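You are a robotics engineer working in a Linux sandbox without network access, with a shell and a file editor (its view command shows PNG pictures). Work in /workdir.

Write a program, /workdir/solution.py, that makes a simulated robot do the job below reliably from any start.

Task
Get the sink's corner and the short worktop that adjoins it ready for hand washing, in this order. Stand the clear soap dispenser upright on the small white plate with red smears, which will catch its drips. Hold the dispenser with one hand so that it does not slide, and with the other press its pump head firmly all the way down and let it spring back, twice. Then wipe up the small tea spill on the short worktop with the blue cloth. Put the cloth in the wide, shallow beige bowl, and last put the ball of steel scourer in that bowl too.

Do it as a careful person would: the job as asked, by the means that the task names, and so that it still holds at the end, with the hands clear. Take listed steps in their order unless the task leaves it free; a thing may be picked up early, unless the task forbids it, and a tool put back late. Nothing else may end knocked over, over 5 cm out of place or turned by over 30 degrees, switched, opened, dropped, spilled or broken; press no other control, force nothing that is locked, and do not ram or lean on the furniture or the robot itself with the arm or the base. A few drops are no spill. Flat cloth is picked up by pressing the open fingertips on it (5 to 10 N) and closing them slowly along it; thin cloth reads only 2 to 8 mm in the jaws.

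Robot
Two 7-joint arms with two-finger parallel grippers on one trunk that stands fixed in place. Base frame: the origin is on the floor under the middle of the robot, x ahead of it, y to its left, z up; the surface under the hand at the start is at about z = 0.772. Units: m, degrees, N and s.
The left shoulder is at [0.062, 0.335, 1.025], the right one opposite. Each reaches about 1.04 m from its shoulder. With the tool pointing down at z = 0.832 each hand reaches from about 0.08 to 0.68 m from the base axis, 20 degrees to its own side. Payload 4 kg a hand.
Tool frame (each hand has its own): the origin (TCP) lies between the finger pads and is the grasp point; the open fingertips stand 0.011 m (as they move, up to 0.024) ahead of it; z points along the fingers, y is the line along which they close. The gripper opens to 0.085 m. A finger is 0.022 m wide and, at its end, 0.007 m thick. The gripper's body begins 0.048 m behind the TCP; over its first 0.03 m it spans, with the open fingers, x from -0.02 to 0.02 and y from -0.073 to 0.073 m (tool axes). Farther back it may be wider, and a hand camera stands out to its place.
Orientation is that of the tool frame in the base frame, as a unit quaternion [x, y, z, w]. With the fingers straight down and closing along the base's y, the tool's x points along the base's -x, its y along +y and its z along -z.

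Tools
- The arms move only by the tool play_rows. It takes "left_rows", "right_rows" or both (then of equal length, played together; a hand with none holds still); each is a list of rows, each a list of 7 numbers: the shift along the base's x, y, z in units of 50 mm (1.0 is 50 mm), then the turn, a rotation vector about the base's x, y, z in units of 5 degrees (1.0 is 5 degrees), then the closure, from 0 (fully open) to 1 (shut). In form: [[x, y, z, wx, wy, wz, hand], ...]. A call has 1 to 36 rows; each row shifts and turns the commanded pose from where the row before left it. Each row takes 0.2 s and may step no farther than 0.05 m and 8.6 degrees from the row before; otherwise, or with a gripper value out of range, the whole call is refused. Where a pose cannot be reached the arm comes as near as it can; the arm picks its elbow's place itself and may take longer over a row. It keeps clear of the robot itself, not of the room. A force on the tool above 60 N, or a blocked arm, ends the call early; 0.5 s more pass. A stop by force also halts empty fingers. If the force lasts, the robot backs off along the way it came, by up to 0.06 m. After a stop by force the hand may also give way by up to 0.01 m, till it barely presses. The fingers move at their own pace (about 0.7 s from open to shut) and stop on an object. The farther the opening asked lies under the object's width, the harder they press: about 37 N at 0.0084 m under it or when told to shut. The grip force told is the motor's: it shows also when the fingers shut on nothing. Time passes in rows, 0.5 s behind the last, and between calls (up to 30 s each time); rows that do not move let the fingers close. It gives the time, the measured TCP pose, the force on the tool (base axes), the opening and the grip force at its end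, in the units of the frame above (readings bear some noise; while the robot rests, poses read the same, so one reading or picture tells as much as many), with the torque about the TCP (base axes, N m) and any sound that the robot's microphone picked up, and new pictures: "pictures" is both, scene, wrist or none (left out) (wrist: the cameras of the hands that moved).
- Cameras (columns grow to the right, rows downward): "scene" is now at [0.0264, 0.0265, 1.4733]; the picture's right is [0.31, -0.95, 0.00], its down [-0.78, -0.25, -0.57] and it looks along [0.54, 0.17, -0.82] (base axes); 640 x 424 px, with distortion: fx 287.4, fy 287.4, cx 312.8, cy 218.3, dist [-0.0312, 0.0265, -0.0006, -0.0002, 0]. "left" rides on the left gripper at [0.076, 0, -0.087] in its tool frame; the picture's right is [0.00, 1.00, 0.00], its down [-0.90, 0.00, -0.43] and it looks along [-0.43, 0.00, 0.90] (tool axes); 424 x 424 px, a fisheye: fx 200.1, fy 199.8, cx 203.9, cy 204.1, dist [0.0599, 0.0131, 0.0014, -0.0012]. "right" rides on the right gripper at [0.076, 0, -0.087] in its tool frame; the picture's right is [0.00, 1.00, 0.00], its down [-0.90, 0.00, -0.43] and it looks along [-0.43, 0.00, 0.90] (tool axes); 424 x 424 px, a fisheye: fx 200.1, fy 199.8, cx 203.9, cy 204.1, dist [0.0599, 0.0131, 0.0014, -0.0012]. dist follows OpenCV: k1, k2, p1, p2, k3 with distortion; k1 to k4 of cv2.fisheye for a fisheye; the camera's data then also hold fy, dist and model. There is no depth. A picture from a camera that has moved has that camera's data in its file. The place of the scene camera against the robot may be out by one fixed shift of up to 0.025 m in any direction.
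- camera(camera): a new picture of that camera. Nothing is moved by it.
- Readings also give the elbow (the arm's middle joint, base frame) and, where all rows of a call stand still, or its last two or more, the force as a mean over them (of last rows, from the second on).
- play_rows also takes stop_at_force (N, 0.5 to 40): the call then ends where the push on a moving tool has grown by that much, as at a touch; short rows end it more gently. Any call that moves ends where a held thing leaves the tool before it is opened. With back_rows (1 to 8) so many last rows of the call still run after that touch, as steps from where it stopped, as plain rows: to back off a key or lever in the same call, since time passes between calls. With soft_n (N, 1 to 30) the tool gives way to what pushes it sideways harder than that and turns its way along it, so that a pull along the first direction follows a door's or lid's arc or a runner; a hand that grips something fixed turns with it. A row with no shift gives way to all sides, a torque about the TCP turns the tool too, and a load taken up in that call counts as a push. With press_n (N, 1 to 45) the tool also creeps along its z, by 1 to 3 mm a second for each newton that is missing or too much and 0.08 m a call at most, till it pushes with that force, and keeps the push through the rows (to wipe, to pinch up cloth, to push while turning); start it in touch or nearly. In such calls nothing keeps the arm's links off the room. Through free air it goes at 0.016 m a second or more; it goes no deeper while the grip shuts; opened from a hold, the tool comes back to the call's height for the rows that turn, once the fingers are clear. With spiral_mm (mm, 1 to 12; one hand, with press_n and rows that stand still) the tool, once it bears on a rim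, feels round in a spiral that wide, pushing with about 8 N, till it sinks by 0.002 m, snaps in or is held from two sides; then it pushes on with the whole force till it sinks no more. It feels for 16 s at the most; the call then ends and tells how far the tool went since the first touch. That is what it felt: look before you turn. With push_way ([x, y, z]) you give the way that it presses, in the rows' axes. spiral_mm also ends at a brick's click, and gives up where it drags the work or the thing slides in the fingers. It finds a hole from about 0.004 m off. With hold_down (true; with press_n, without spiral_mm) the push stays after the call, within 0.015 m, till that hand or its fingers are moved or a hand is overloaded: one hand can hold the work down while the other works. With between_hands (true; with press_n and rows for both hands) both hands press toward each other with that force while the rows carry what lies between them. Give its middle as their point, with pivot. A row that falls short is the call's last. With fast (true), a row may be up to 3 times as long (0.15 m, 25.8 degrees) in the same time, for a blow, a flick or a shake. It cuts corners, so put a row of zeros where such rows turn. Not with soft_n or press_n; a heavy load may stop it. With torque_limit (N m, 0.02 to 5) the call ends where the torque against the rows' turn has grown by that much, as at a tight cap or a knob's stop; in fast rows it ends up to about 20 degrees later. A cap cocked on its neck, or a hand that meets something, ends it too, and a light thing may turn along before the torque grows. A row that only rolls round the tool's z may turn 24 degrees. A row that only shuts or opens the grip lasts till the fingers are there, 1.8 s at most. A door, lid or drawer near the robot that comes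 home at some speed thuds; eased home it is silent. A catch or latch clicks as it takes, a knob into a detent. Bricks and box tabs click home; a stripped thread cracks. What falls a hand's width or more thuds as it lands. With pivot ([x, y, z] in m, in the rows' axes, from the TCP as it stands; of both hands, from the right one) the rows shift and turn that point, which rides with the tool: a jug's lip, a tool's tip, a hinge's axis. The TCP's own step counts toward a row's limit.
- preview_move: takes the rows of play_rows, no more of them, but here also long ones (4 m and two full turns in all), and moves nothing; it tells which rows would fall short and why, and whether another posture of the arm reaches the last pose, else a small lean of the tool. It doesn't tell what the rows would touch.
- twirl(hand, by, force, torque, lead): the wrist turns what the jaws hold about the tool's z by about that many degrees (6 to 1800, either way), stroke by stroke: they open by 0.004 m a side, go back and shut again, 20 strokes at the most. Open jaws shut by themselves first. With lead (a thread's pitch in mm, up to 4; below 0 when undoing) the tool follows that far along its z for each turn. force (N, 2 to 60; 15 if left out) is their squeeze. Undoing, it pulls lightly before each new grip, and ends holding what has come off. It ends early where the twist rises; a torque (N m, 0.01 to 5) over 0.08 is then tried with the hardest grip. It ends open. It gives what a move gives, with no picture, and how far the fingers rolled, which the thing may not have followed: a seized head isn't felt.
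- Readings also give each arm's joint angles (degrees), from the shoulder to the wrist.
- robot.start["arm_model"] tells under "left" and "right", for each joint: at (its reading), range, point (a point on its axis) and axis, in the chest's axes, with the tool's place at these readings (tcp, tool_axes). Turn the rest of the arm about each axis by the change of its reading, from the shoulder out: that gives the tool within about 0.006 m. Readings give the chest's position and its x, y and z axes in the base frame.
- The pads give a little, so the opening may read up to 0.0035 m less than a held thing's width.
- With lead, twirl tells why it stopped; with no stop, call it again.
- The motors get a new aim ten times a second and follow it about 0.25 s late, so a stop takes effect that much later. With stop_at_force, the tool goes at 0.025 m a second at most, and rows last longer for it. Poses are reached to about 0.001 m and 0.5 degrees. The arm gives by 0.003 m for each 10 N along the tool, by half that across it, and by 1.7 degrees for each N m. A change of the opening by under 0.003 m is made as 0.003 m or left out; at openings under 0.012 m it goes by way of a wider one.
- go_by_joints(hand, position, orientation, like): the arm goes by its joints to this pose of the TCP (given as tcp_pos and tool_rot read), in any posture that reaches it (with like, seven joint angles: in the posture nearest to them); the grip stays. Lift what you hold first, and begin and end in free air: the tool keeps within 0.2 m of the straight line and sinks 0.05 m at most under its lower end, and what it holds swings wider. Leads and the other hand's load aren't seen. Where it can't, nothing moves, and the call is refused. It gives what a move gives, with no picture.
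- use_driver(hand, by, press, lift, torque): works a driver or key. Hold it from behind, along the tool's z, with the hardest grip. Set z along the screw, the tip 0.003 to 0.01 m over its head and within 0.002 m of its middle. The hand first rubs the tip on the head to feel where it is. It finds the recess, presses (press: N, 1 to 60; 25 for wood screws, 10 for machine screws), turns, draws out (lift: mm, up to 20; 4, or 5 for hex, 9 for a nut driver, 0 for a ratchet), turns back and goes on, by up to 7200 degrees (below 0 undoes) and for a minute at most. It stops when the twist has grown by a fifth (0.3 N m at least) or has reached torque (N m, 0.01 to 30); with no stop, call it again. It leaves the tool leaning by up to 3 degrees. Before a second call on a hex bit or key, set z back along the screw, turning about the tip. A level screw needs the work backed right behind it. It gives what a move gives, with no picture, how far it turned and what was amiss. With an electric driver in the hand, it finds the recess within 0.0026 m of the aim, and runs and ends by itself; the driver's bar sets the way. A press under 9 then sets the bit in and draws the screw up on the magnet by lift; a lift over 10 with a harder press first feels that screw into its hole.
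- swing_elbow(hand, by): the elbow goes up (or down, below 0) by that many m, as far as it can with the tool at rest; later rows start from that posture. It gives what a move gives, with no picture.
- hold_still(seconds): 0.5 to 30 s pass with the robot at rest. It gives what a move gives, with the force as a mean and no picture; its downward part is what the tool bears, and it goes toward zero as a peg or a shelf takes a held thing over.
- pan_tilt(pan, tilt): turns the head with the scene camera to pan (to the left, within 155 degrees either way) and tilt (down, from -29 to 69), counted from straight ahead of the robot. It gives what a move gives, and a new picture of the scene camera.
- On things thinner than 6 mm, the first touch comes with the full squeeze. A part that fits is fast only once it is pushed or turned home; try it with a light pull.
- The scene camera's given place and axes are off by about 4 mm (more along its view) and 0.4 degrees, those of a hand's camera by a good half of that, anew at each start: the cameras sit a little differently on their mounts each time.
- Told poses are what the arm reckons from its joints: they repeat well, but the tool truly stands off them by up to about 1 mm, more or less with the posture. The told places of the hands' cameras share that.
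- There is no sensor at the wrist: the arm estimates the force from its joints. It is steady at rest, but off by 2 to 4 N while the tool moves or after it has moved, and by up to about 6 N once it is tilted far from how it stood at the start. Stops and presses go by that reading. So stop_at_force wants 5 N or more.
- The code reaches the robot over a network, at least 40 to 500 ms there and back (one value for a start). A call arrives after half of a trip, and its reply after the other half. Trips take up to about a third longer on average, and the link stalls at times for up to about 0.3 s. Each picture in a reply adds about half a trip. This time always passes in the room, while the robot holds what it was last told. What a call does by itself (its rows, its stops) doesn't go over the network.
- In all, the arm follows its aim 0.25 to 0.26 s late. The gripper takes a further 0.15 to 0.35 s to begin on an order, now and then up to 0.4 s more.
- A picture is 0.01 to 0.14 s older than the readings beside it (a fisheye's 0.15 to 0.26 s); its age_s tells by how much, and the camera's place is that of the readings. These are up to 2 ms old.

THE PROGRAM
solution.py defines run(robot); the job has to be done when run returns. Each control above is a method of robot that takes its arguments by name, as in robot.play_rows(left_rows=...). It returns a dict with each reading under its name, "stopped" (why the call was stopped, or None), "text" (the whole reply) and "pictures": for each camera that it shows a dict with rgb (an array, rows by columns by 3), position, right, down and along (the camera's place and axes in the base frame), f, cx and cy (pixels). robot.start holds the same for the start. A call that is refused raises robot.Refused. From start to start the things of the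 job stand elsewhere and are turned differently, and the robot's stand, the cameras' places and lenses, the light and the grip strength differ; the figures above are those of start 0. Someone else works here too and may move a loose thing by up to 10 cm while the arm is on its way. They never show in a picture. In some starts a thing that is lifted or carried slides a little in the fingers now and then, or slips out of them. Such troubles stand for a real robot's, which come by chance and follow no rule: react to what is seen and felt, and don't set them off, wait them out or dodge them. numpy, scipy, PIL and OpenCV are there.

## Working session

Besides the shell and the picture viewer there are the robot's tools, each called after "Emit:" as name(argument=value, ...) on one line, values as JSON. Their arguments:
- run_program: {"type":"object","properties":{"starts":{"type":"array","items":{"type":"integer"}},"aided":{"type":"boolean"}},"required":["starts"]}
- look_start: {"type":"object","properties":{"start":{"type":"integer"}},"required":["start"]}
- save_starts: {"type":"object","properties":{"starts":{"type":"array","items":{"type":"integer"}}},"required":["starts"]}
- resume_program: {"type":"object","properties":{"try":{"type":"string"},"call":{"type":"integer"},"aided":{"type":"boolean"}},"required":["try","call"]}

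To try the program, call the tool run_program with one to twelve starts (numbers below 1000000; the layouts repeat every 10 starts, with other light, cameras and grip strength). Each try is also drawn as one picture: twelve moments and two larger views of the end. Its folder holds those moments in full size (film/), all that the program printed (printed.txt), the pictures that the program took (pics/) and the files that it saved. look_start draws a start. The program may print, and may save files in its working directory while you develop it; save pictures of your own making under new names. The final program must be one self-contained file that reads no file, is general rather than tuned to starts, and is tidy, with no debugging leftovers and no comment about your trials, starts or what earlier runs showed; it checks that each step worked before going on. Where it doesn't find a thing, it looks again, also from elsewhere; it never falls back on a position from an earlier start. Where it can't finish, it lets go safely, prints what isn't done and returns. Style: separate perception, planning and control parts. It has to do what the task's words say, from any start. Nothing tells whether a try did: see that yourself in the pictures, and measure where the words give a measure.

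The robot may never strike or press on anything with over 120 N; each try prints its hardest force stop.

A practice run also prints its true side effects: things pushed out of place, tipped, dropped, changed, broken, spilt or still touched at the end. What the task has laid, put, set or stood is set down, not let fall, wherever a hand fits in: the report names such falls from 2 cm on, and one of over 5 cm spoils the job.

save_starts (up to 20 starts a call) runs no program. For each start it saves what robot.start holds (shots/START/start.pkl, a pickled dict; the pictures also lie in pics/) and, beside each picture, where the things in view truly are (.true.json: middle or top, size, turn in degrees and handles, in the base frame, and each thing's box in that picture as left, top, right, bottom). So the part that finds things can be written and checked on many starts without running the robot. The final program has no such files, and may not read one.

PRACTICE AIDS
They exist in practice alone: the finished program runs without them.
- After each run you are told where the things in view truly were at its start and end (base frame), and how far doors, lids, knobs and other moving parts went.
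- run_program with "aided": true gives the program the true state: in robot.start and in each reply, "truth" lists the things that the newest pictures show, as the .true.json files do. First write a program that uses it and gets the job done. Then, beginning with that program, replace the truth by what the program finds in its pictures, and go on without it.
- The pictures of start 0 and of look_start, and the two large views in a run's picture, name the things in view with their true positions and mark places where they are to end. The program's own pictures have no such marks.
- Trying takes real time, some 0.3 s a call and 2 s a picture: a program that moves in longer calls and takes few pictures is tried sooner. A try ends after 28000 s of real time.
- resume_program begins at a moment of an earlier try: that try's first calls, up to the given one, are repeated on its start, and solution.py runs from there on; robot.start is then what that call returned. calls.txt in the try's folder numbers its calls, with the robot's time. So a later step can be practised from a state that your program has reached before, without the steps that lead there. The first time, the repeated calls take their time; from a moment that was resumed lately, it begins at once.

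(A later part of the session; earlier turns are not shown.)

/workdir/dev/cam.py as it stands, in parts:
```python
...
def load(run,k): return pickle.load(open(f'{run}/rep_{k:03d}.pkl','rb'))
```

```bash
cd /workdir && ls dev tools runs && cat dev/lib0.py && cat dev/e7.py && cat dev/cam.py && cat dev/kin.py
```

```text
dev:
cam.py
e1.py
e2.py
e3.py
e4.py
e5.py
e6.py
e7.py
k1.py
kin.py
lib0.py
p1.py

runs:
002_start0
003_start0
003_start1
003_start2
003_start6
004_start1
005_start2
006_start2
007_start0
007_start3
007_start4
007_start5
008_start10
008_start14
009_start11
009_start12
009_start13
009_start15
009_start16
009_start17
009_start18
009_start19

tools:
crop.py
reps.py
sheet.py
summ.py
zoom.py
import math, pickle
import numpy as np, cv2
from scipy.spatial.transform import Rotation as Rot, Slerp

def unit(v):
    v=np.asarray(v,float); return v/np.linalg.norm(v)
def tool_frame(z,x):
    z=unit(z); x=np.asarray(x,float); x=unit(x-z*(x@z)); return np.column_stack([x,np.cross(z,x),z])
def side_frame(heading,pitch):
    h,p=math.radians(heading),math.radians(pitch)
    z=np.array([math.cos(h)*math.cos(p),math.sin(h)*math.cos(p),-math.sin(p)])
    x=np.array([math.cos(h)*math.sin(p),math.sin(h)*math.sin(p),math.cos(p)])
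    return tool_frame(z,x)
def down_frame(yaw,lean=0):
    return Rot.from_euler('z',yaw,degrees=True).as_matrix()@Rot.from_euler('y',-lean,degrees=True).as_matrix()@np.diag([-1.,1,-1])
class Ctl:
    def __init__(s,robot):
        s.r=robot; s.last=robot.start; s.grip={'left':0.,'right':0.}; s.n=0; s.truth={}; s.upd(robot.start)
    def upd(s,rep,tag=None):
        if 'left_tcp_pos' in rep: s.last=rep
        for t in rep.get('truth',[]) or []: s.truth[t['name']]=t
        if rep.get('pictures'):
            s.n+=1
            pickle.dump(dict(rep,alltruth=s.truth),open(f'rep_{s.n:03d}.pkl','wb'))
        if rep.get('stopped'): print('STOPPED',rep['stopped'])
        return rep
    def pos(s,h): return np.array(s.last[h+'_tcp_pos'],float)
    def rot(s,h): return Rot.from_quat(s.last[h+'_tool_rot']).as_matrix()
    def show(s,h,tag=''):
        l=s.last
        print(tag,'t',l['t'],h,l[h+'_tcp_pos'],'F',l[h+'_contact_force'],'T',l[h+'_wrist_torque'],'w',l[h+'_width'],'ff',l[h+'_finger_force'],'q',l[h+'_joint angles'],'elb',l[h+'_elbow'])
    def rows(s,h,p,R=None,grip=None,step=0.04,turn=7.5):
        if grip is not None: s.grip[h]=grip
        d=np.asarray(p,float)-s.pos(h)
        w=np.zeros(3) if R is None else np.degrees(Rot.from_matrix(R@s.rot(h).T).as_rotvec())
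        n=max(1,math.ceil(np.linalg.norm(d)/step),math.ceil(np.linalg.norm(w)/turn))
        return [list(map(float,[*(d/n/0.05),*(w/n/5),s.grip[h]]))]*n
    def move(s,h,p,R=None,grip=None,step=0.04,turn=7.5,pictures='none',**kw):
        rows=s.rows(h,p,R,grip,step,turn)
        while rows:
            part,rows=rows[:36],rows[36:]
            rep=s.upd(s.r.play_rows(**{h+'_rows':part},pictures=pictures if not rows else 'none',**kw))
            if rep['stopped']: break
        return rep
    def setgrip(s,h,g,n=1,**kw):
        s.grip[h]=g
        return s.upd(s.r.play_rows(**{h+'_rows':[[0,0,0,0,0,0,g]]*n},**kw))
    def joints(s,h,p,R,like=None):
        kw={} if like is None else {'like':list(map(float,like))}
        return s.upd(s.r.go_by_joints(hand=h,position=list(map(float,p)),orientation=list(map(float,Rot.from_matrix(R).as_quat())),**kw))
    def cam(s,c): return s.upd(s.r.camera(camera=c))
    def head(s,pan,tilt): return s.upd(s.r.pan_tilt(pan=pan,tilt=tilt))
def run(robot):
    c=Ctl(robot); log=open('log.txt','w')
    rng=np.random.default_rng(int(abs(robot.start['left_tcp_pos'][1])*1e4))
    def look(*cams,tag=''):
        for k in cams:
            r=robot.camera(camera=k)
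            for t in r.get('truth',[]): c.truth[t['name']]=t
            c.n+=1
            pickle.dump(dict(c.last,pictures=r['pictures'],alltruth=c.truth,truth=r['truth'],tag=tag),open(f'rep_{c.n:03d}.pkl','wb'))
        print(tag,c.n,c.last['t'],c.last['left_joint angles'],c.last['right_joint angles'],c.last['left_width'],c.last['right_width'],file=log,flush=True)
    def mv(h,p,R=None,**kw):
        rows=c.rows(h,p,R,kw.pop('grip',None),kw.pop('step',0.04))
        return c.upd(robot.play_rows(**{h+'_rows':rows+[[0,0,0,0,0,0,c.grip[h]]]},**kw))
    def T(n): return np.array(c.truth[n]['centre'])
    D='clear soap dispenser'
    c.joints('right',[0.46,-0.42,1.14],side_frame(75,35),like=[-45,25,-20,95,-35,95,120])
    mv('left',[0.44,0.14,1.18],down_frame(10))
    c.head(-12,50); look('right','left',tag='survey')
    mv('right',[0.46,-0.34,1.16],side_frame(85,45)); look('right',tag='survey2')
    def pick():
        for it in range(3):
            d=T(D); hd=float(np.clip(np.degrees(np.arccos((d[0]-0.46)/0.3))+rng.uniform(-8,12),50,105))
            R=side_frame(hd,10); g=np.r_[d[:2],0.962]+0.004*R[:,2]
            mv('right',g-0.13*R[:,2]+[0,0,0.11],side_frame(hd,25)); look('right',tag='high')
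            mv('right',g-0.14*R[:,2]+[0,0,0.03],R); look('right',tag='pre1')
            if np.linalg.norm(T(D)-d)>0.005: print('MOVED',d,T(D),file=log); continue
            mv('right',g-0.08*R[:,2],R); look('right',tag='pre2')
            if np.linalg.norm(T(D)-d)>0.005: print('MOVED',d,T(D),file=log); continue
            break
        mv('right',g,R,step=0.02); look('right',tag='at')
        c.setgrip('right',1.0)
        mv('right',g+[0,0,0.04],R,step=0.015); look('right',tag='lift')
        return hd
    hd=pick()
    n=np.array([rng.uniform(0.38,0.64),rng.uniform(-0.30,-0.2)+T('side plate')[1]*0.5+0.03]); R=side_frame(float(np.clip(np.degrees(np.arccos((n[0]-0.46)/0.3))+rng.uniform(-10,20),55,110)),10)
    mv('right',np.r_[n,1.002],R,step=0.02); look('right',tag='carry')
    mv('right',c.pos('right')-[0,0,T(D)[2]-0.972],R,step=0.01); c.setgrip('right',0)
    mv('right',c.pos('right')-0.1*R[:,2],R); mv('right',c.pos('right')+[0,0,0.13],R)
    mv('right',[0.46,-0.42,1.14],side_frame(75,35)); look('right','scene',tag='survey')
    hd=pick()
    pl=T('side plate'); R=side_frame(97,10); g=np.r_[pl[:2],0.968]+0.004*R[:,2]
    mv('right',g+[0,0,0.034],R,step=0.02); look('right','left',tag='over')
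    mv('right',c.pos('right')-[0,0,T(D)[2]-0.977],R,step=0.01); c.setgrip('right',0); look('right',tag='placed')
    mv('right',np.r_[T(D)[:2],0.968]+0.004*R[:,2],R); c.setgrip('right',1.0); look('right',tag='hold')
    h=np.array(c.truth['soap pump']['handles'][0]); RL=down_frame(-5,8)
    tip=lambda dz: h+[0,0,dz]-0.024*RL[:,2]
    mv('left',tip(0.06),RL,grip=1.0); mv('left',tip(0.01),RL,step=0.02); look('right',tag='abovepump')
    for k in range(2):
        c.upd(robot.play_rows(left_rows=[[0,0,0,0,0,0,1]]*10,press_n=24,push_way=[0,0,-1])); look('right',tag='pressed')
        print('press',c.pos('left')-tip(0),c.last['left_contact_force'],c.truth['soap pump']['now'],file=log)
        mv('left',tip(0.014),RL,step=0.008); look('right',tag='released')
    mv('left',tip(0.06),RL); mv('left',[0.44,0.14,1.18],down_frame(10),grip=0)
    c.setgrip('right',0); mv('right',g-0.11*R[:,2],R,step=0.02); look('right',tag='back')
    mv('right',[0.45,-0.36,1.14],side_frame(90,30)); look('right','left','scene',tag='after')
    C='blue scouring cloth'; R=down_frame(18)
    for it in range(3):
        cl=T(C); mv('left',[cl[0]-0.005,cl[1],1.03],R,grip=0.47); look('left',tag='cloth1')
        if np.linalg.norm(T(C)-cl)>0.01: print('MOVED',cl,T(C),file=log); continue
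        mv('left',[cl[0]-0.005,cl[1],0.97],R); look('left',tag='cloth2')
        if np.linalg.norm(T(C)-cl)>0.01: print('MOVED',cl,T(C),file=log); continue
        break
    mv('left',[cl[0]-0.005,cl[1],0.93],R,step=0.02); g0=0.47
    rows=[[0,0,0,0,0,0,g0]]*6+[[0,0,0,0,0,0,float(g)] for g in np.linspace(g0,1,8)]+[[0,0,0,0,0,0,1]]*2
    c.grip['left']=1.0; c.upd(robot.play_rows(left_rows=rows,press_n=7))
    mv('left',[cl[0]-0.005,cl[1],1.0],R,step=0.015); look('left',tag='clothlift')
    sp=np.array([pl[0]-0.045,pl[1]+0.225,0.9]); R=down_frame(10)
    mv('left',[sp[0]+0.09,sp[1],1.0],R); look('left',tag='spill')
    for a,b in [((0.06,0.02),(-0.06,0.02)),((0.06,-0.01),(-0.06,-0.01))]:
        mv('left',[sp[0]+a[0],sp[1]+a[1],0.932],R,step=0.015)
        rows=[[0,0,0,0,0,0,1]]*4+[[(b[0]-a[0])/12/0.05,(b[1]-a[1])/12/0.05,0,0,0,0,1]]*12
        c.upd(robot.play_rows(left_rows=rows,press_n=7))
        mv('left',c.pos('left')+[0,0,0.06],R,step=0.02); mv('left',[sp[0]+0.09,sp[1],1.0],R); look('left',tag='wiped')
    b=T('pasta bowl'); R=down_frame(45)
    mv('left',[b[0]+0.06,b[1]-0.06,1.03],R); look('left',tag='bowl1'); b=T('pasta bowl')
    mv('left',[b[0],b[1],1.01],R); look('left',tag='bowl2'); b=T('pasta bowl')
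    mv('left',[b[0],b[1],0.942],R,step=0.015); c.setgrip('left',0.4)
    mv('left',[b[0],b[1],1.08],R,step=0.02,grip=0.4); look('left',tag='clothin')
    S='steel scourer'; R=down_frame(0,22)
    mv('left',[0.62,0.11,1.11],R,grip=0); look('left','scene',tag='scsurvey')
    for it in range(3):
        s=T(S); g=np.r_[s[:2],0.926]+[-0.005,0,0]
        mv('left',g-0.11*R[:,2],R); look('left',tag='sc1')
        if np.linalg.norm(T(S)-s)>0.005: print('MOVED',s,T(S),file=log); continue
        mv('left',g-0.05*R[:,2],R); look('left',tag='sc2')
        if np.linalg.norm(T(S)-s)>0.005: print('MOVED',s,T(S),file=log); continue
        break
    mv('left',g,R,step=0.015); c.setgrip('left',1.0)
    mv('left',g+[-0.02,0,0.06],R,step=0.015); look('left',tag='sclift')
    b=T('pasta bowl'); R=down_frame(45)
    mv('left',[b[0]+0.12,b[1]-0.1,0.99],R); look('left',tag='bowl3'); b=T('pasta bowl')
    mv('left',[b[0],b[1],0.985],R); look('left',tag='bowl4')
    mv('left',[b[0],b[1],0.94],R,step=0.015); c.setgrip('left',0.1)
    mv('left',[b[0],b[1],1.08],R,step=0.02); c.head(20,52); look('left',tag='end')
import numpy as np, cv2, pickle, glob, json, math
class View:
    def __init__(s,pic):
        s.pic=pic; s.rgb=np.asarray(pic['rgb']); s.o=np.array(pic['position'],float)
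        s.A=np.array([pic['right'],pic['down'],pic['along']],float)
        s.f=np.array([pic['f'],pic.get('fy',pic['f'])]); s.c=np.array([pic['cx'],pic['cy']]); s.k=np.array(pic['dist'],float); s.fish=pic['model']=='fisheye'
    def project(s,P):
        q=(np.asarray(P,float)-s.o)@s.A.T; k=s.k
        if s.fish:
            r=np.hypot(q[...,0],q[...,1])+1e-12; t=np.arctan2(r,q[...,2]); t2=t*t
            xy=q[...,:2]*(t*(1+t2*(k[0]+t2*(k[1]+t2*(k[2]+t2*k[3]))))/r)[...,None]
        else:
            z=np.maximum(q[...,2],1e-3); x=q[...,0]/z; y=q[...,1]/z; r2=x*x+y*y; d=1+r2*(k[0]+r2*(k[1]+r2*k[4]))
            xy=np.stack([x*d+2*k[2]*x*y+k[3]*(r2+2*x*x),y*d+k[2]*(r2+2*y*y)+2*k[3]*x*y],-1)
        return xy*s.f+s.c
    def rays(s,uv):
        uv=np.asarray(uv,float).reshape(-1,1,2); K=np.array([[s.f[0],0,s.c[0]],[0,s.f[1],s.c[1]],[0,0,1]])
        xy=(cv2.fisheye.undistortPoints(uv,K,s.k) if s.fish else cv2.undistortPoints(uv,K,s.k)).reshape(-1,2)
        d=np.c_[xy,np.ones(len(xy))]@s.A; return d/np.linalg.norm(d,axis=1)[:,None]
    def sample(s,P,img=None):
        uv=s.project(P).astype(np.float32)
        return cv2.remap(s.rgb if img is None else img,uv[...,0],uv[...,1],cv2.INTER_CUBIC)
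def load(run,k): return pickle.load(open(f'{run}/rep_{k:03d}.pkl','rb'))
import numpy as np, pickle, math
from scipy.spatial.transform import Rotation as Rot
from scipy.optimize import least_squares
exec(open('/workdir/dev/lib0.py').read())
class Kin:
    def __init__(s,start,h):
        m=start['arm_model'][h]; s.at=np.array(m['at']); s.rng=np.array(m['range'])
        C=np.array(start['chest axes']).T; o=np.array(start['chest position'])
        s.pt=np.array(m['point'])@C.T+o; s.ax=np.array(m['axis'])@C.T; s.ax/=np.linalg.norm(s.ax,axis=1)[:,None]
        s.tcp=C@np.array(m['tcp'])+o; s.R=C@np.array(m['tool_axes']).T
    def fk(s,q):
        Rs=Rot.from_rotvec(s.ax*np.radians(q-s.at)[:,None]).as_matrix()
        R=np.eye(3); t=np.zeros(3); P=[];A=[]
        for i in range(7):
            P.append(R@s.pt[i]+t); A.append(R@s.ax[i])
            t=t+R@(s.pt[i]-Rs[i]@s.pt[i]); R=R@Rs[i]
        return R@s.tcp+t,R@s.R,np.array(P),np.array(A)
    def ik(s,p,R,q0,margin=5,wq=0.0,iters=60):
        q=np.array(q0,float); lo=s.rng[:,0]+margin; hi=s.rng[:,1]-margin
        for it in range(iters):
            pp,RR,P,A=s.fk(q)
            e=np.r_[p-pp,0.3*Rot.from_matrix(R@RR.T).as_rotvec()]
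            if np.linalg.norm(e)<2e-4: break
            J=np.vstack([np.cross(A,pp-P).T,0.3*A.T])
            free=np.ones(7,bool)
            for k in range(3):
                Jf=J*free
                dq=np.degrees(Jf.T@np.linalg.solve(Jf@Jf.T+1e-4*np.eye(6),e))
                bad=((q>=hi-1e-6)&(dq>0))|((q<=lo+1e-6)&(dq<0))
                if not bad.any(): break
                free&=~bad
            dq*=min(1,15/max(1e-9,abs(dq).max()))
            q=np.clip(q+dq,lo,hi)
        return q,np.linalg.norm(e)
```

```bash
cd /workdir && cat tools/sheet.py tools/reps.py tools/zoom.py tools/crop.py; grep -l MOVED runs/*/log.txt; cat runs/009_start19/log.txt | cut -c1-220 | head -80
```

```text
import pickle,sys,glob
from PIL import Image,ImageDraw
run,cam,out=sys.argv[1:4]; sel=[int(a) for a in sys.argv[4:]]
ims=[]
for f in sorted(glob.glob(run+'/rep_*.pkl')):
    k=int(f[-7:-4])
    if sel and k not in sel: continue
    r=pickle.load(open(f,'rb'))
    if cam in r['pictures']:
        im=Image.fromarray(r['pictures'][cam]['rgb']); ImageDraw.Draw(im).text((4,4),str(k),fill=(255,255,0)); ims.append(im)
w,h=ims[0].size; n=min(len(ims),2 if w>500 else 3)
S=Image.new('RGB',(w*n,h*((len(ims)+n-1)//n)))
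for i,im in enumerate(ims): S.paste(im,((i%n)*w,(i//n)*h))
S.save(out)
import pickle,sys,glob
for f in sorted(glob.glob(sys.argv[1]+'/rep_*.pkl')):
    r=pickle.load(open(f,'rb'))
    th={t['name']:t for t in r.get('truth',[])}
    print(f[-7:-4],r.get('t'),list(r['pictures']),r.get('right_tcp_pos'),r.get('right_width'),[(th[n]['centre'],th[n].get('tilt'),th[n].get('yaw')) for n in sys.argv[2:] if n in th])
import pickle,sys
import numpy as np,cv2
from PIL import Image,ImageDraw
run,out,R=sys.argv[1],sys.argv[2],int(sys.argv[3]); sel=[int(a) for a in sys.argv[4:]]
ims=[]
for k in sel:
    r=pickle.load(open(f'{run}/rep_{k:03d}.pkl','rb'))
    if 'scene' not in r['pictures']: continue
    p=r['pictures']['scene']; d=np.array(r['left_tcp_pos'])-p['position']
    u=int(p['cx']+p['f']*(d@p['right'])/(d@p['along'])); v=int(p['cy']+p['f']*(d@p['down'])/(d@p['along']))
    im=Image.fromarray(p['rgb']).crop((u-R,v-R,u+R,v+R)).resize((320,320),Image.BICUBIC); ImageDraw.Draw(im).text((4,4),str(k),fill=(255,255,0)); ims.append(im)
S=Image.new('RGB',(320*4,320*((len(ims)+3)//4)))
for i,im in enumerate(ims): S.paste(im,((i%4)*320,(i//4)*320))
S.save(out)
import json,sys
from PIL import Image
name=sys.argv[1]; cam=sys.argv[2]; out=sys.argv[3]; R=int(sys.argv[4]); 
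im=Image.new('RGB',(5*300,4*300))
for i in range(20):
    th={t['name']:t for t in json.load(open(f'shots/{i}/pics/000_{cam}.true.json'))['things']}
    if name not in th or 'box' not in th[name]: continue
    b=th[name]['box']; cx=(b[0]+b[2])//2; cy=(b[1]+b[3])//2
    p=Image.open(f'shots/{i}/pics/000_{cam}.png').crop((cx-R,cy-R,cx+R,cy+R)).resize((300,300),Image.BICUBIC)
    im.paste(p,((i%5)*300,(i//5)*300))
im.save(out)
survey 4 7.7 [26.6, 16.1, 0.6, 62.7, -0.4, 101.3, 144.2] [-57.2, 25.5, -18.5, 82.3, -41.5, 98.3, 116.9] 0.0853 0.0853
survey2 5 9.3 [26.6, 16.1, 0.6, 62.8, -0.4, 101.3, 144.2] [-46.1, 19.7, -22.0, 79.6, -34.9, 97.4, 109.4] 0.0853 0.0853
high 6 11.2 [26.6, 16.1, 0.6, 62.8, -0.4, 101.3, 144.2] [-55.0, 27.2, -20.3, 98.8, -56.6, 77.8, 121.9] 0.0853 0.0853
pre1 7 12.6 [26.6, 16.1, 0.6, 62.8, -0.4, 101.3, 144.2] [-60.2, 44.5, -22.4, 106.7, -63.9, 76.6, 145.3] 0.0853 0.0853
pre2 8 13.8 [26.6, 16.1, 0.6, 62.8, -0.4, 101.2, 144.2] [-53.9, 49.6, -24.2, 108.9, -69.1, 68.5, 151.0] 0.0853 0.0853
at 9 15.5 [26.6, 16.1, 0.6, 62.8, -0.4, 101.2, 144.2] [-46.0, 52.3, -28.1, 110.0, -78.7, 60.1, 156.1] 0.0853 0.0853
lift 10 19.0 [26.6, 16.1, 0.6, 62.8, -0.4, 101.3, 144.2] [-46.6, 46.9, -28.9, 110.0, -78.0, 61.4, 150.1] 0.0853 0.0633
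carry 11 22.1 [26.6, 16.1, 0.6, 62.8, -0.4, 101.3, 144.2] [-46.6, 46.7, -28.6, 110.3, -43.8, 82.5, 146.5] 0.0853 0.0633
survey 13 30.0 [26.6, 16.1, 0.6, 62.8, -0.4, 101.3, 144.2] [-58.0, 25.7, -19.6, 82.2, -41.4, 98.2, 116.4] 0.0853 0.0853
high 14 32.0 [26.6, 16.1, 0.6, 62.8, -0.4, 101.3, 144.2] [-48.9, 37.0, -25.3, 82.9, -33.4, 106.5, 130.6] 0.0853 0.0853
pre1 15 33.4 [26.6, 16.1, 0.6, 62.8, -0.4, 101.3, 144.2] [-50.6, 53.6, -25.4, 84.9, -33.7, 104.8, 138.8] 0.0853 0.0853
pre2 16 34.7 [26.6, 16.2, 0.6, 62.8, -0.4, 101.3, 144.2] [-48.0, 54.4, -26.3, 95.3, -34.3, 93.4, 143.3] 0.0853 0.0853
at 17 36.5 [26.6, 16.1, 0.6, 62.8, -0.4, 101.3, 144.2] [-43.4, 53.1, -28.0, 106.6, -39.1, 81.7, 147.5] 0.0853 0.0853
lift 18 40.4 [26.6, 16.1, 0.6, 62.8, -0.4, 101.3, 144.2] [-44.7, 48.6, -29.7, 106.4, -40.5, 85.2, 144.5] 0.0853 0.0633
over 20 43.0 [26.6, 16.1, 0.6, 62.8, -0.4, 101.3, 144.2] [-30.0, 48.8, -35.3, 109.7, -60.6, 65.1, 144.2] 0.0853 0.0633
placed 21 46.0 [26.6, 16.1, 0.6, 62.8, -0.4, 101.3, 144.2] [-30.0, 50.1, -35.2, 109.9, -60.6, 64.8, 145.5] 0.0853 0.0853
hold 22 48.9 [26.6, 16.1, 0.6, 62.8, -0.4, 101.3, 144.2] [-29.5, 53.4, -34.3, 110.0, -60.0, 63.0, 148.4] 0.0853 0.0633
abovepump 23 52.5 [47.7, 31.1, -4.8, 55.9, 8.6, 87.5, 133.1] [-29.5, 53.4, -34.3, 110.0, -60.0, 63.0, 148.4] 0.0 0.0633
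pressed 24 55.1 [46.9, 30.5, -5.4, 60.5, 8.4, 82.9, 132.7] [-29.5, 53.5, -34.3, 109.9, -59.9, 63.0, 148.4] 0.0 0.0633
press [ 0.00022744  0.00050889 -0.00816643] [-1.7, 1.4, 23.9] 0.009
released 25 56.6 [47.1, 31.9, -5.7, 56.3, 8.8, 87.2, 133.4] [-29.5, 53.4, -34.3, 110.0, -60.0, 62.9, 148.4] 0.0 0.0633
pressed 26 59.2 [46.9, 31.2, -6.0, 59.2, 9.0, 84.2, 132.9] [-29.5, 53.5, -34.3, 109.9, -59.9, 63.0, 148.4] 0.0 0.0633
press [ 1.27444127e-04  8.88636037e-06 -8.16643365e-03] [0.1, 0.5, 24.8] 0.009
released 27 60.7 [46.8, 31.8, -6.3, 56.8, 9.2, 86.8, 132.9] [-29.5, 53.4, -34.3, 110.0, -59.9, 62.9, 148.4] 0.0 0.0633
back 28 67.0 [26.1, 15.8, -0.9, 63.4, 0.6, 100.6, 143.1] [-39.3, 51.9, -30.5, 102.6, -49.6, 76.8, 142.3] 0.0853 0.0853
after 31 69.1 [26.1, 15.8, -0.9, 63.4, 0.6, 100.6, 143.1] [-53.1, 30.0, -25.4, 80.9, -39.4, 102.6, 119.2] 0.0853 0.0853
cloth1 32 71.3 [20.7, 37.4, 0.6, 56.2, -0.3, 86.7, 141.8] [-53.0, 30.1, -25.5, 80.8, -39.5, 102.7, 119.2] 0.0452 0.0853
cloth2 33 72.6 [21.2, 38.2, 1.3, 65.7, -0.7, 76.0, 142.1] [-53.0, 30.2, -25.5, 80.8, -39.5, 102.7, 119.2] 0.0452 0.0853
clothlift 34 85.7 [20.0, 38.0, -0.6, 61.7, 0.1, 80.9, 141.6] [-53.0, 30.2, -25.5, 80.8, -39.5, 102.7, 119.2] 0.002 0.0853
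spill 35 87.1 [21.4, 23.9, -2.3, 84.7, 0.9, 71.1, 146.3] [-53.0, 30.2, -25.5, 80.8, -39.5, 102.7, 119.2] 0.002 0.0853
wiped 36 95.9 [19.3, 24.4, -5.7, 84.1, 2.5, 71.6, 144.7] [-53.0, 30.1, -25.5, 80.8, -39.5, 102.7, 119.2] 0.002 0.0853
wiped 37 104.7 [18.4, 24.5, -6.8, 84.1, 2.9, 71.7, 144.5] [-53.0, 30.1, -25.5, 80.8, -39.5, 102.7, 119.2] 0.002 0.0853
bowl1 38 106.5 [4.2, 13.3, 5.5, 94.1, -1.0, 72.6, 136.5] [-53.0, 30.2, -25.5, 80.8, -39.4, 102.7, 119.2] 0.002 0.0853
bowl2 39 108.0 [-2.9, 7.3, 8.3, 105.8, -1.0, 67.2, 146.3] [-53.0, 30.2, -25.5, 80.8, -39.5, 102.7, 119.2] 0.002 0.0853
clothin 40 113.6 [-4.0, 4.5, 7.4, 95.4, -0.9, 80.3, 146.4] [-53.0, 30.2, -25.5, 80.8, -39.5, 102.7, 119.2] 0.0512 0.0853
scsurvey 42 116.4 [22.5, 25.8, -6.8, 65.9, 14.3, 69.2, 148.9] [-53.0, 30.2, -25.5, 80.8, -39.5, 102.7, 119.2] 0.0853 0.0853
sc1 43 118.1 [18.5, 41.9, -7.0, 52.9, 14.5, 65.4, 153.6] [-53.0, 30.1, -25.5, 80.8, -39.4, 102.7, 119.2] 0.0853 0.0853
sc2 44 119.4 [18.6, 46.6, -5.3, 53.6, 13.7, 60.1, 153.9] [-53.0, 30.1, -25.5, 80.8, -39.5, 102.7, 119.2] 0.0853 0.0853
sclift 45 124.9 [18.3, 46.0, -6.2, 52.5, 14.2, 61.6, 153.9] [-53.0, 30.2, -25.5, 80.8, -39.5, 102.7, 119.2] 0.0587 0.0853
bowl3 46 127.4 [5.4, 23.2, 1.0, 87.6, -0.2, 69.3, 130.6] [-53.0, 30.2, -25.5, 80.8, -39.4, 102.7, 119.2] 0.0587 0.0853
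bowl4 47 129.1 [-7.2, 8.7, 3.5, 109.1, -0.5, 62.1, 145.9] [-53.0, 30.2, -25.5, 80.8, -39.4, 102.7, 119.2] 0.0585 0.0853
end 49 135.7 [-7.8, 4.4, 2.9, 95.6, -0.2, 79.9, 145.6] [-53.0, 30.2, -25.5, 80.8, -39.4, 102.7, 119.2] 0.0767 0.0853
```

```bash
cd /workdir && python tools/reps.py runs/009_start19 "clear soap dispenser" "side plate" | sed -n 14,32p | cut -c1-260; python tools/sheet.py runs/009_start19 right view/s.png 17 18 19 21 22 23 24 28 29
```

```text
014 32.0 ['right'] [0.4153, -0.3469, 1.0936] 0.0853 [([0.384, -0.227, 0.972], 0, -124.0), ([0.447, -0.08, 0.91], 0, -90.0)]
015 33.4 ['right'] [0.4187, -0.3567, 1.0153] 0.0853 [([0.384, -0.227, 0.972], 0, -124.0), ([0.447, -0.08, 0.91], 0, -90.0)]
016 34.7 ['right'] [0.4037, -0.2993, 0.9754] 0.0853 [([0.384, -0.227, 0.972], 0, -124.0), ([0.447, -0.08, 0.91], 0, -90.0)]
017 36.5 ['right'] [0.3828, -0.2227, 0.9616] 0.0853 [([0.384, -0.227, 0.972], 0, -124.0), ([0.447, -0.08, 0.91], 0, -90.0)]
018 40.4 ['right'] [0.3828, -0.2238, 1.0005] 0.0633 [([0.383, -0.228, 0.983], 1, -120.0), ([0.447, -0.08, 0.91], 0, -90.0)]
019 43.0 ['right'] [0.4469, -0.0757, 1.0019] 0.0633 [([0.447, -0.08, 0.984], 0, -128.0), ([0.496, 0.04, 0.91], 0, -84.0)]
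020 43.0 ['left'] [0.4469, -0.0757, 1.0019] 0.0633 [([0.447, -0.08, 0.984], 0, -128.0), ([0.496, 0.04, 0.91], 0, -84.0)]
021 46.0 ['right'] [0.4468, -0.076, 0.9946] 0.0853 [([0.447, -0.081, 0.972], 0, -128.0), ([0.496, 0.04, 0.91], 0, -84.0)]
022 48.9 ['right'] [0.4467, -0.0768, 0.9671] 0.0633 [([0.447, -0.081, 0.972], 0, -128.0), ([0.496, 0.04, 0.91], 0, -84.0)]
023 52.5 ['right'] [0.4467, -0.0768, 0.9671] 0.0633 [([0.447, -0.081, 0.972], 0, -128.0), ([0.496, 0.04, 0.91], 0, -84.0)]
024 55.1 ['right'] [0.4467, -0.0769, 0.9671] 0.0633 [([0.447, -0.081, 0.972], 0, -128.0), ([0.496, 0.04, 0.91], 0, -84.0)]
025 56.6 ['right'] [0.4466, -0.0768, 0.9671] 0.0633 [([0.447, -0.081, 0.972], 0, -128.0), ([0.496, 0.04, 0.91], 0, -84.0)]
026 59.2 ['right'] [0.4466, -0.077, 0.9671] 0.0633 [([0.447, -0.081, 0.972], 0, -128.0), ([0.496, 0.04, 0.91], 0, -84.0)]
027 60.7 ['right'] [0.4465, -0.0768, 0.9672] 0.0633 [([0.447, -0.081, 0.972], 0, -128.0), ([0.496, 0.04, 0.91], 0, -84.0)]
028 67.0 ['right'] [0.4595, -0.1839, 0.986] 0.0853 [([0.447, -0.081, 0.972], 0, -128.0), ([0.496, 0.04, 0.91], 0, -84.0)]
029 69.1 ['right'] [0.4496, -0.3596, 1.1411] 0.0853 [([0.447, -0.081, 0.972], 0, -128.0), ([0.496, 0.04, 0.91], 0, -84.0)]
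030 69.1 ['left'] [0.4496, -0.3596, 1.1411] 0.0853 [([0.447, -0.081, 0.972], 0, -128.0), ([0.496, 0.04, 0.91], 0, -84.0)]
031 69.1 ['scene'] [0.4496, -0.3596, 1.1411] 0.0853 [([0.447, -0.081, 0.972], 0, -128.0), ([0.496, 0.04, 0.91], 0, -84.0)]
032 71.3 ['left'] [0.4505, -0.3594, 1.1409] 0.0853 [([0.447, -0.081, 0.972], 0, -128.0), ([0.496, 0.04, 0.91], 0, -84.0)]
```

View /workdir/view/s.png

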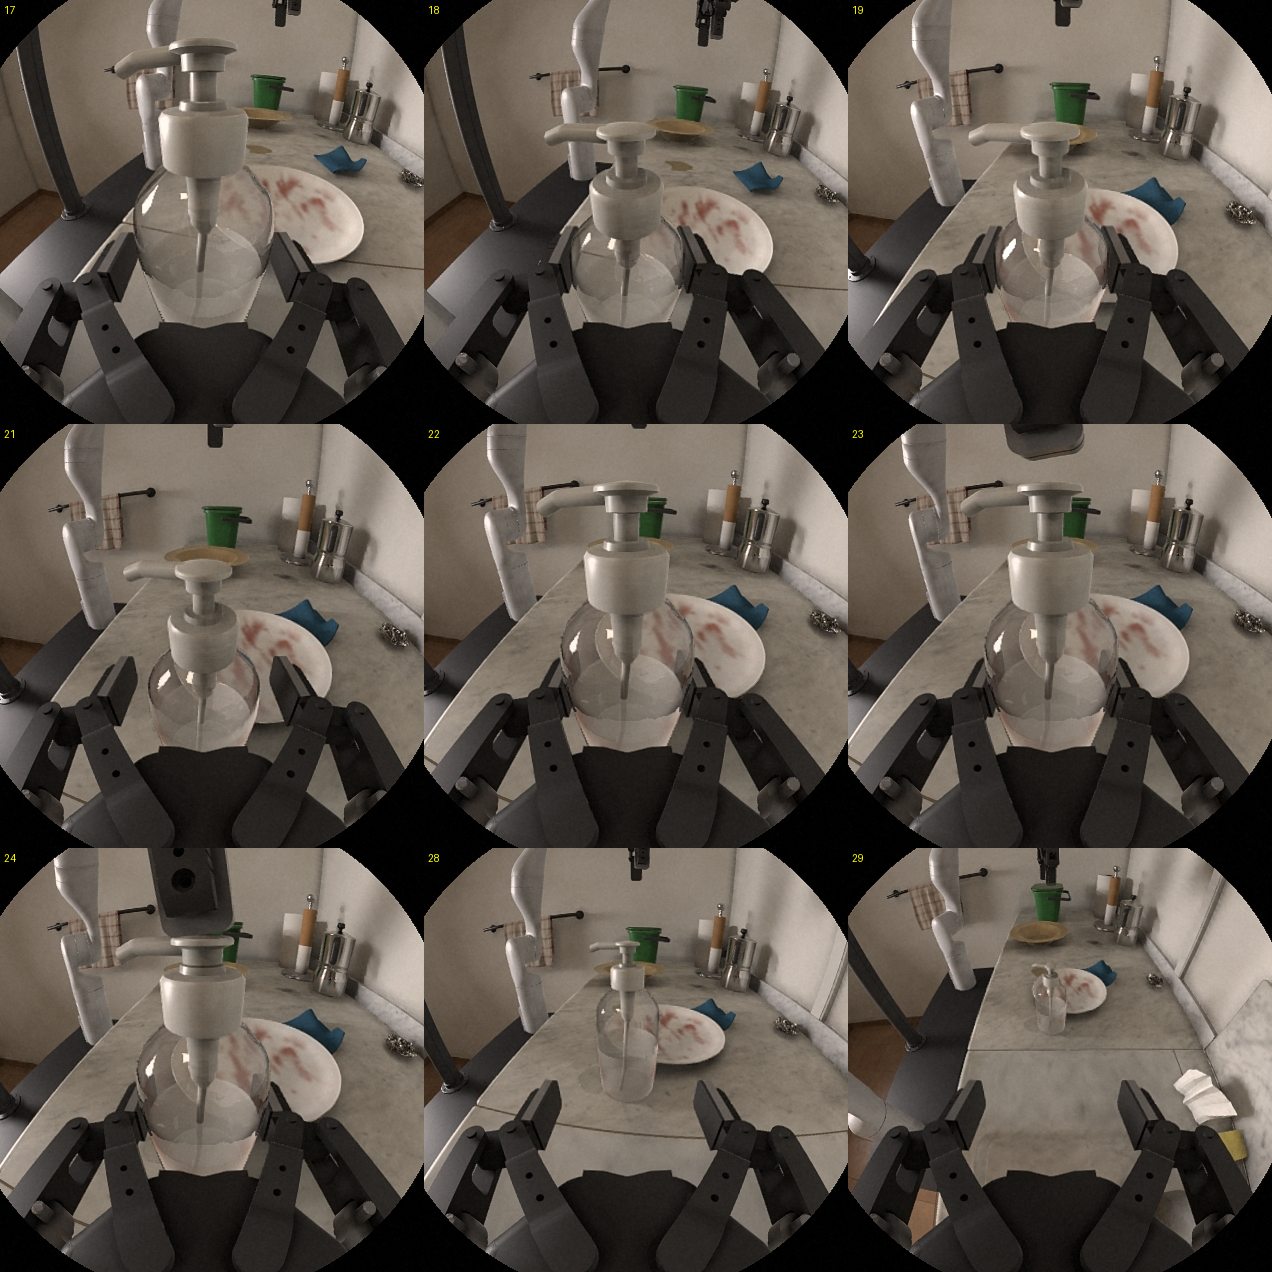

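```bash
cd /workdir && cat > dev/data.py <<'E'
import pickle,glob,numpy as np
RUNS=sorted(glob.glob('/workdir/runs/008_*')+glob.glob('/workdir/runs/009_*'),key=lambda s:int(s.split('start')[1]))
def reps(run): return [pickle.load(open(f,'rb')) for f in sorted(glob.glob(run+'/rep_*.pkl'))]
def tagged(rs,tag,cam): return [r for r in rs if r.get('tag')==tag and cam in r['pictures']]
def T(r,n): return np.array(r['alltruth'][n]['centre'])
E
python - <<'E'
import sys; sys.path.insert(0,'dev')
from data import *
for run in RUNS:
    rs=reps(run); out=[]
    for n in ['side plate','pasta bowl','blue scouring cloth','steel scourer']:
        prev=None
        for r in rs:
            if n in r['alltruth']:
                p=T(r,n)
                if prev is not None and np.linalg.norm(p-prev)>0.004 and not (n[0]=='b' and r.get('tag') in('clothlift','spill','wiped','bowl1','bowl2','clothin')) and not (n[:2]=='st' and r.get('tag') in('sclift','bowl3','bowl4','end')): out.append((n[:6],r.get('tag'),(p-prev).round(3).tolist()))
                prev=p
    sl=[round(float(T(r,'clear soap dispenser')[2]-r['right_tcp_pos'][2]-0.010),3) for r in rs if r.get('tag') in('lift','carry','over') and 'right' in r['pictures']]
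    d0=[T(r,'clear soap dispenser').round(3).tolist()[:2] for r in rs[:6] if 'clear soap dispenser' in r['alltruth']]
    print(run[-7:],out,sl,d0[0],d0[-1])
print(rs[0]['pictures']['right'].keys(), rs[0].keys())
print(rs[20]['alltruth']['clear soap dispenser'], rs[20]['alltruth']['soap pump'], rs[20]['alltruth']['blue scouring cloth'])
from PIL import Image
S=Image.new('RGB',(424*4,424*3))
for i,run in enumerate(RUNS):
    rs=reps(run); S.paste(Image.fromarray(tagged(rs,'survey','right')[0]['pictures']['right']['rgb']),((i%4)*424,(i//4)*424))
S.save('view/s.png')
E
```

```text
start10 [('blue s', None, [0.002, 0.005, -0.006]), ('steel ', None, [-0.002, -0.006, -0.048])] [-0.0, 0.0, -0.0, 0.0] [0.627, -0.197] [0.627, -0.197]
start11 [('blue s', None, [-0.001, 0.004, -0.006]), ('steel ', None, [-0.004, -0.006, -0.049])] [-0.001, -0.001, 0.0, 0.0] [0.511, -0.206] [0.511, -0.206]
start12 [('steel ', None, [-0.004, -0.005, -0.05])] [-0.0, -0.0, -0.0, -0.0] [0.658, -0.276] [0.658, -0.276]
start13 [('blue s', None, [0.001, 0.004, -0.007]), ('steel ', None, [-0.003, -0.004, -0.05])] [0.001, 0.001, -0.0, -0.0] [0.529, -0.293] [0.529, -0.293]
start14 [('blue s', None, [0.003, 0.005, -0.006]), ('steel ', None, [-0.004, -0.006, -0.049])] [0.0, 0.0, -0.001, 0.0] [0.538, -0.257] [0.538, -0.257]
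start15 [('blue s', None, [0.003, -0.005, -0.006]), ('steel ', None, [0.0, -0.001, -0.044])] [0.0, 0.0, 0.001, 0.001] [0.639, -0.245] [0.639, -0.245]
start16 [('blue s', None, [0.002, 0.003, -0.006]), ('steel ', None, [-0.002, -0.004, -0.049])] [0.001, 0.0, -0.0, 0.0] [0.428, -0.216] [0.428, -0.216]
start17 [('blue s', None, [0.0, 0.006, -0.006]), ('steel ', None, [-0.003, -0.006, -0.049])] [0.0, 0.001, 0.001, 0.001] [0.524, -0.19] [0.524, -0.19]
start18 [('blue s', None, [0.003, 0.003, -0.006]), ('steel ', None, [-0.003, -0.006, -0.05])] [0.0, 0.0, 0.0, -0.0] [0.498, -0.193] [0.498, -0.193]
start19 [('side p', 'over', [0.049, 0.12, 0.0]), ('side p', 'wiped', [0.014, 0.006, 0.0]), ('blue s', 'over', [0.002, 0.002, -0.003]), ('blue s', None, [0.002, -0.001, -0.005]), ('steel ', None, [0.002, 0.001, -0.043])] [-0.0, 0.0, -0.027, -0.028] [0.586, -0.261] [0.586, -0.261]
dict_keys(['position', 'right', 'down', 'along', 'f', 'cx', 'cy', 'fy', 'dist', 'model', 'age_s', 'rgb']) dict_keys(['stopped', 'text', 't', 'left_tcp_pos', 'left_tool_rot', 'left_contact_force', 'left_wrist_torque', 'left_width', 'left_finger_force', 'left_joint angles', 'left_elbow', 'right_tcp_pos', 'right_tool_rot', 'right_contact_force', 'right_wrist_torque', 'right_width', 'right_finger_force', 'right_joint angles', 'right_elbow', 'chest position', 'chest axes', 'head pan, tilt', 'truth', 'pictures', 'arm_model', 'alltruth'])
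{'name': 'clear soap dispenser', 'centre': [0.447, -0.081, 0.972], 'size': [0.064, 0.064, 0.143], 'yaw': -128.0, 'tilt': 0, 'foot_top_z': [0.9, 1.043]} {'name': 'soap pump', 'centre': [0.44, -0.079, 1.056], 'handles': [[0.447, -0.081, 1.062]], 'moves': 'slides', 'axis': [0.0, 0.0, -1.0], 'now': -0.0, 'shut_open': [0.0, 0.009]} {'name': 'blue scouring cloth', 'centre': [0.596, 0.131, 0.909], 'corners': [[0.641, 0.107, 0.926], [0.64, 0.196, 0.901], [0.538, 0.162, 0.901], [0.565, 0.069, 0.905]], 'top_z': 0.926, 'own_corners': [[0.538, 0.162, 0.901], [0.562, 0.072, 0.9], [0.641, 0.107, 0.926], [0.64, 0.196, 0.901]], 'lies_open': 0.97}
```

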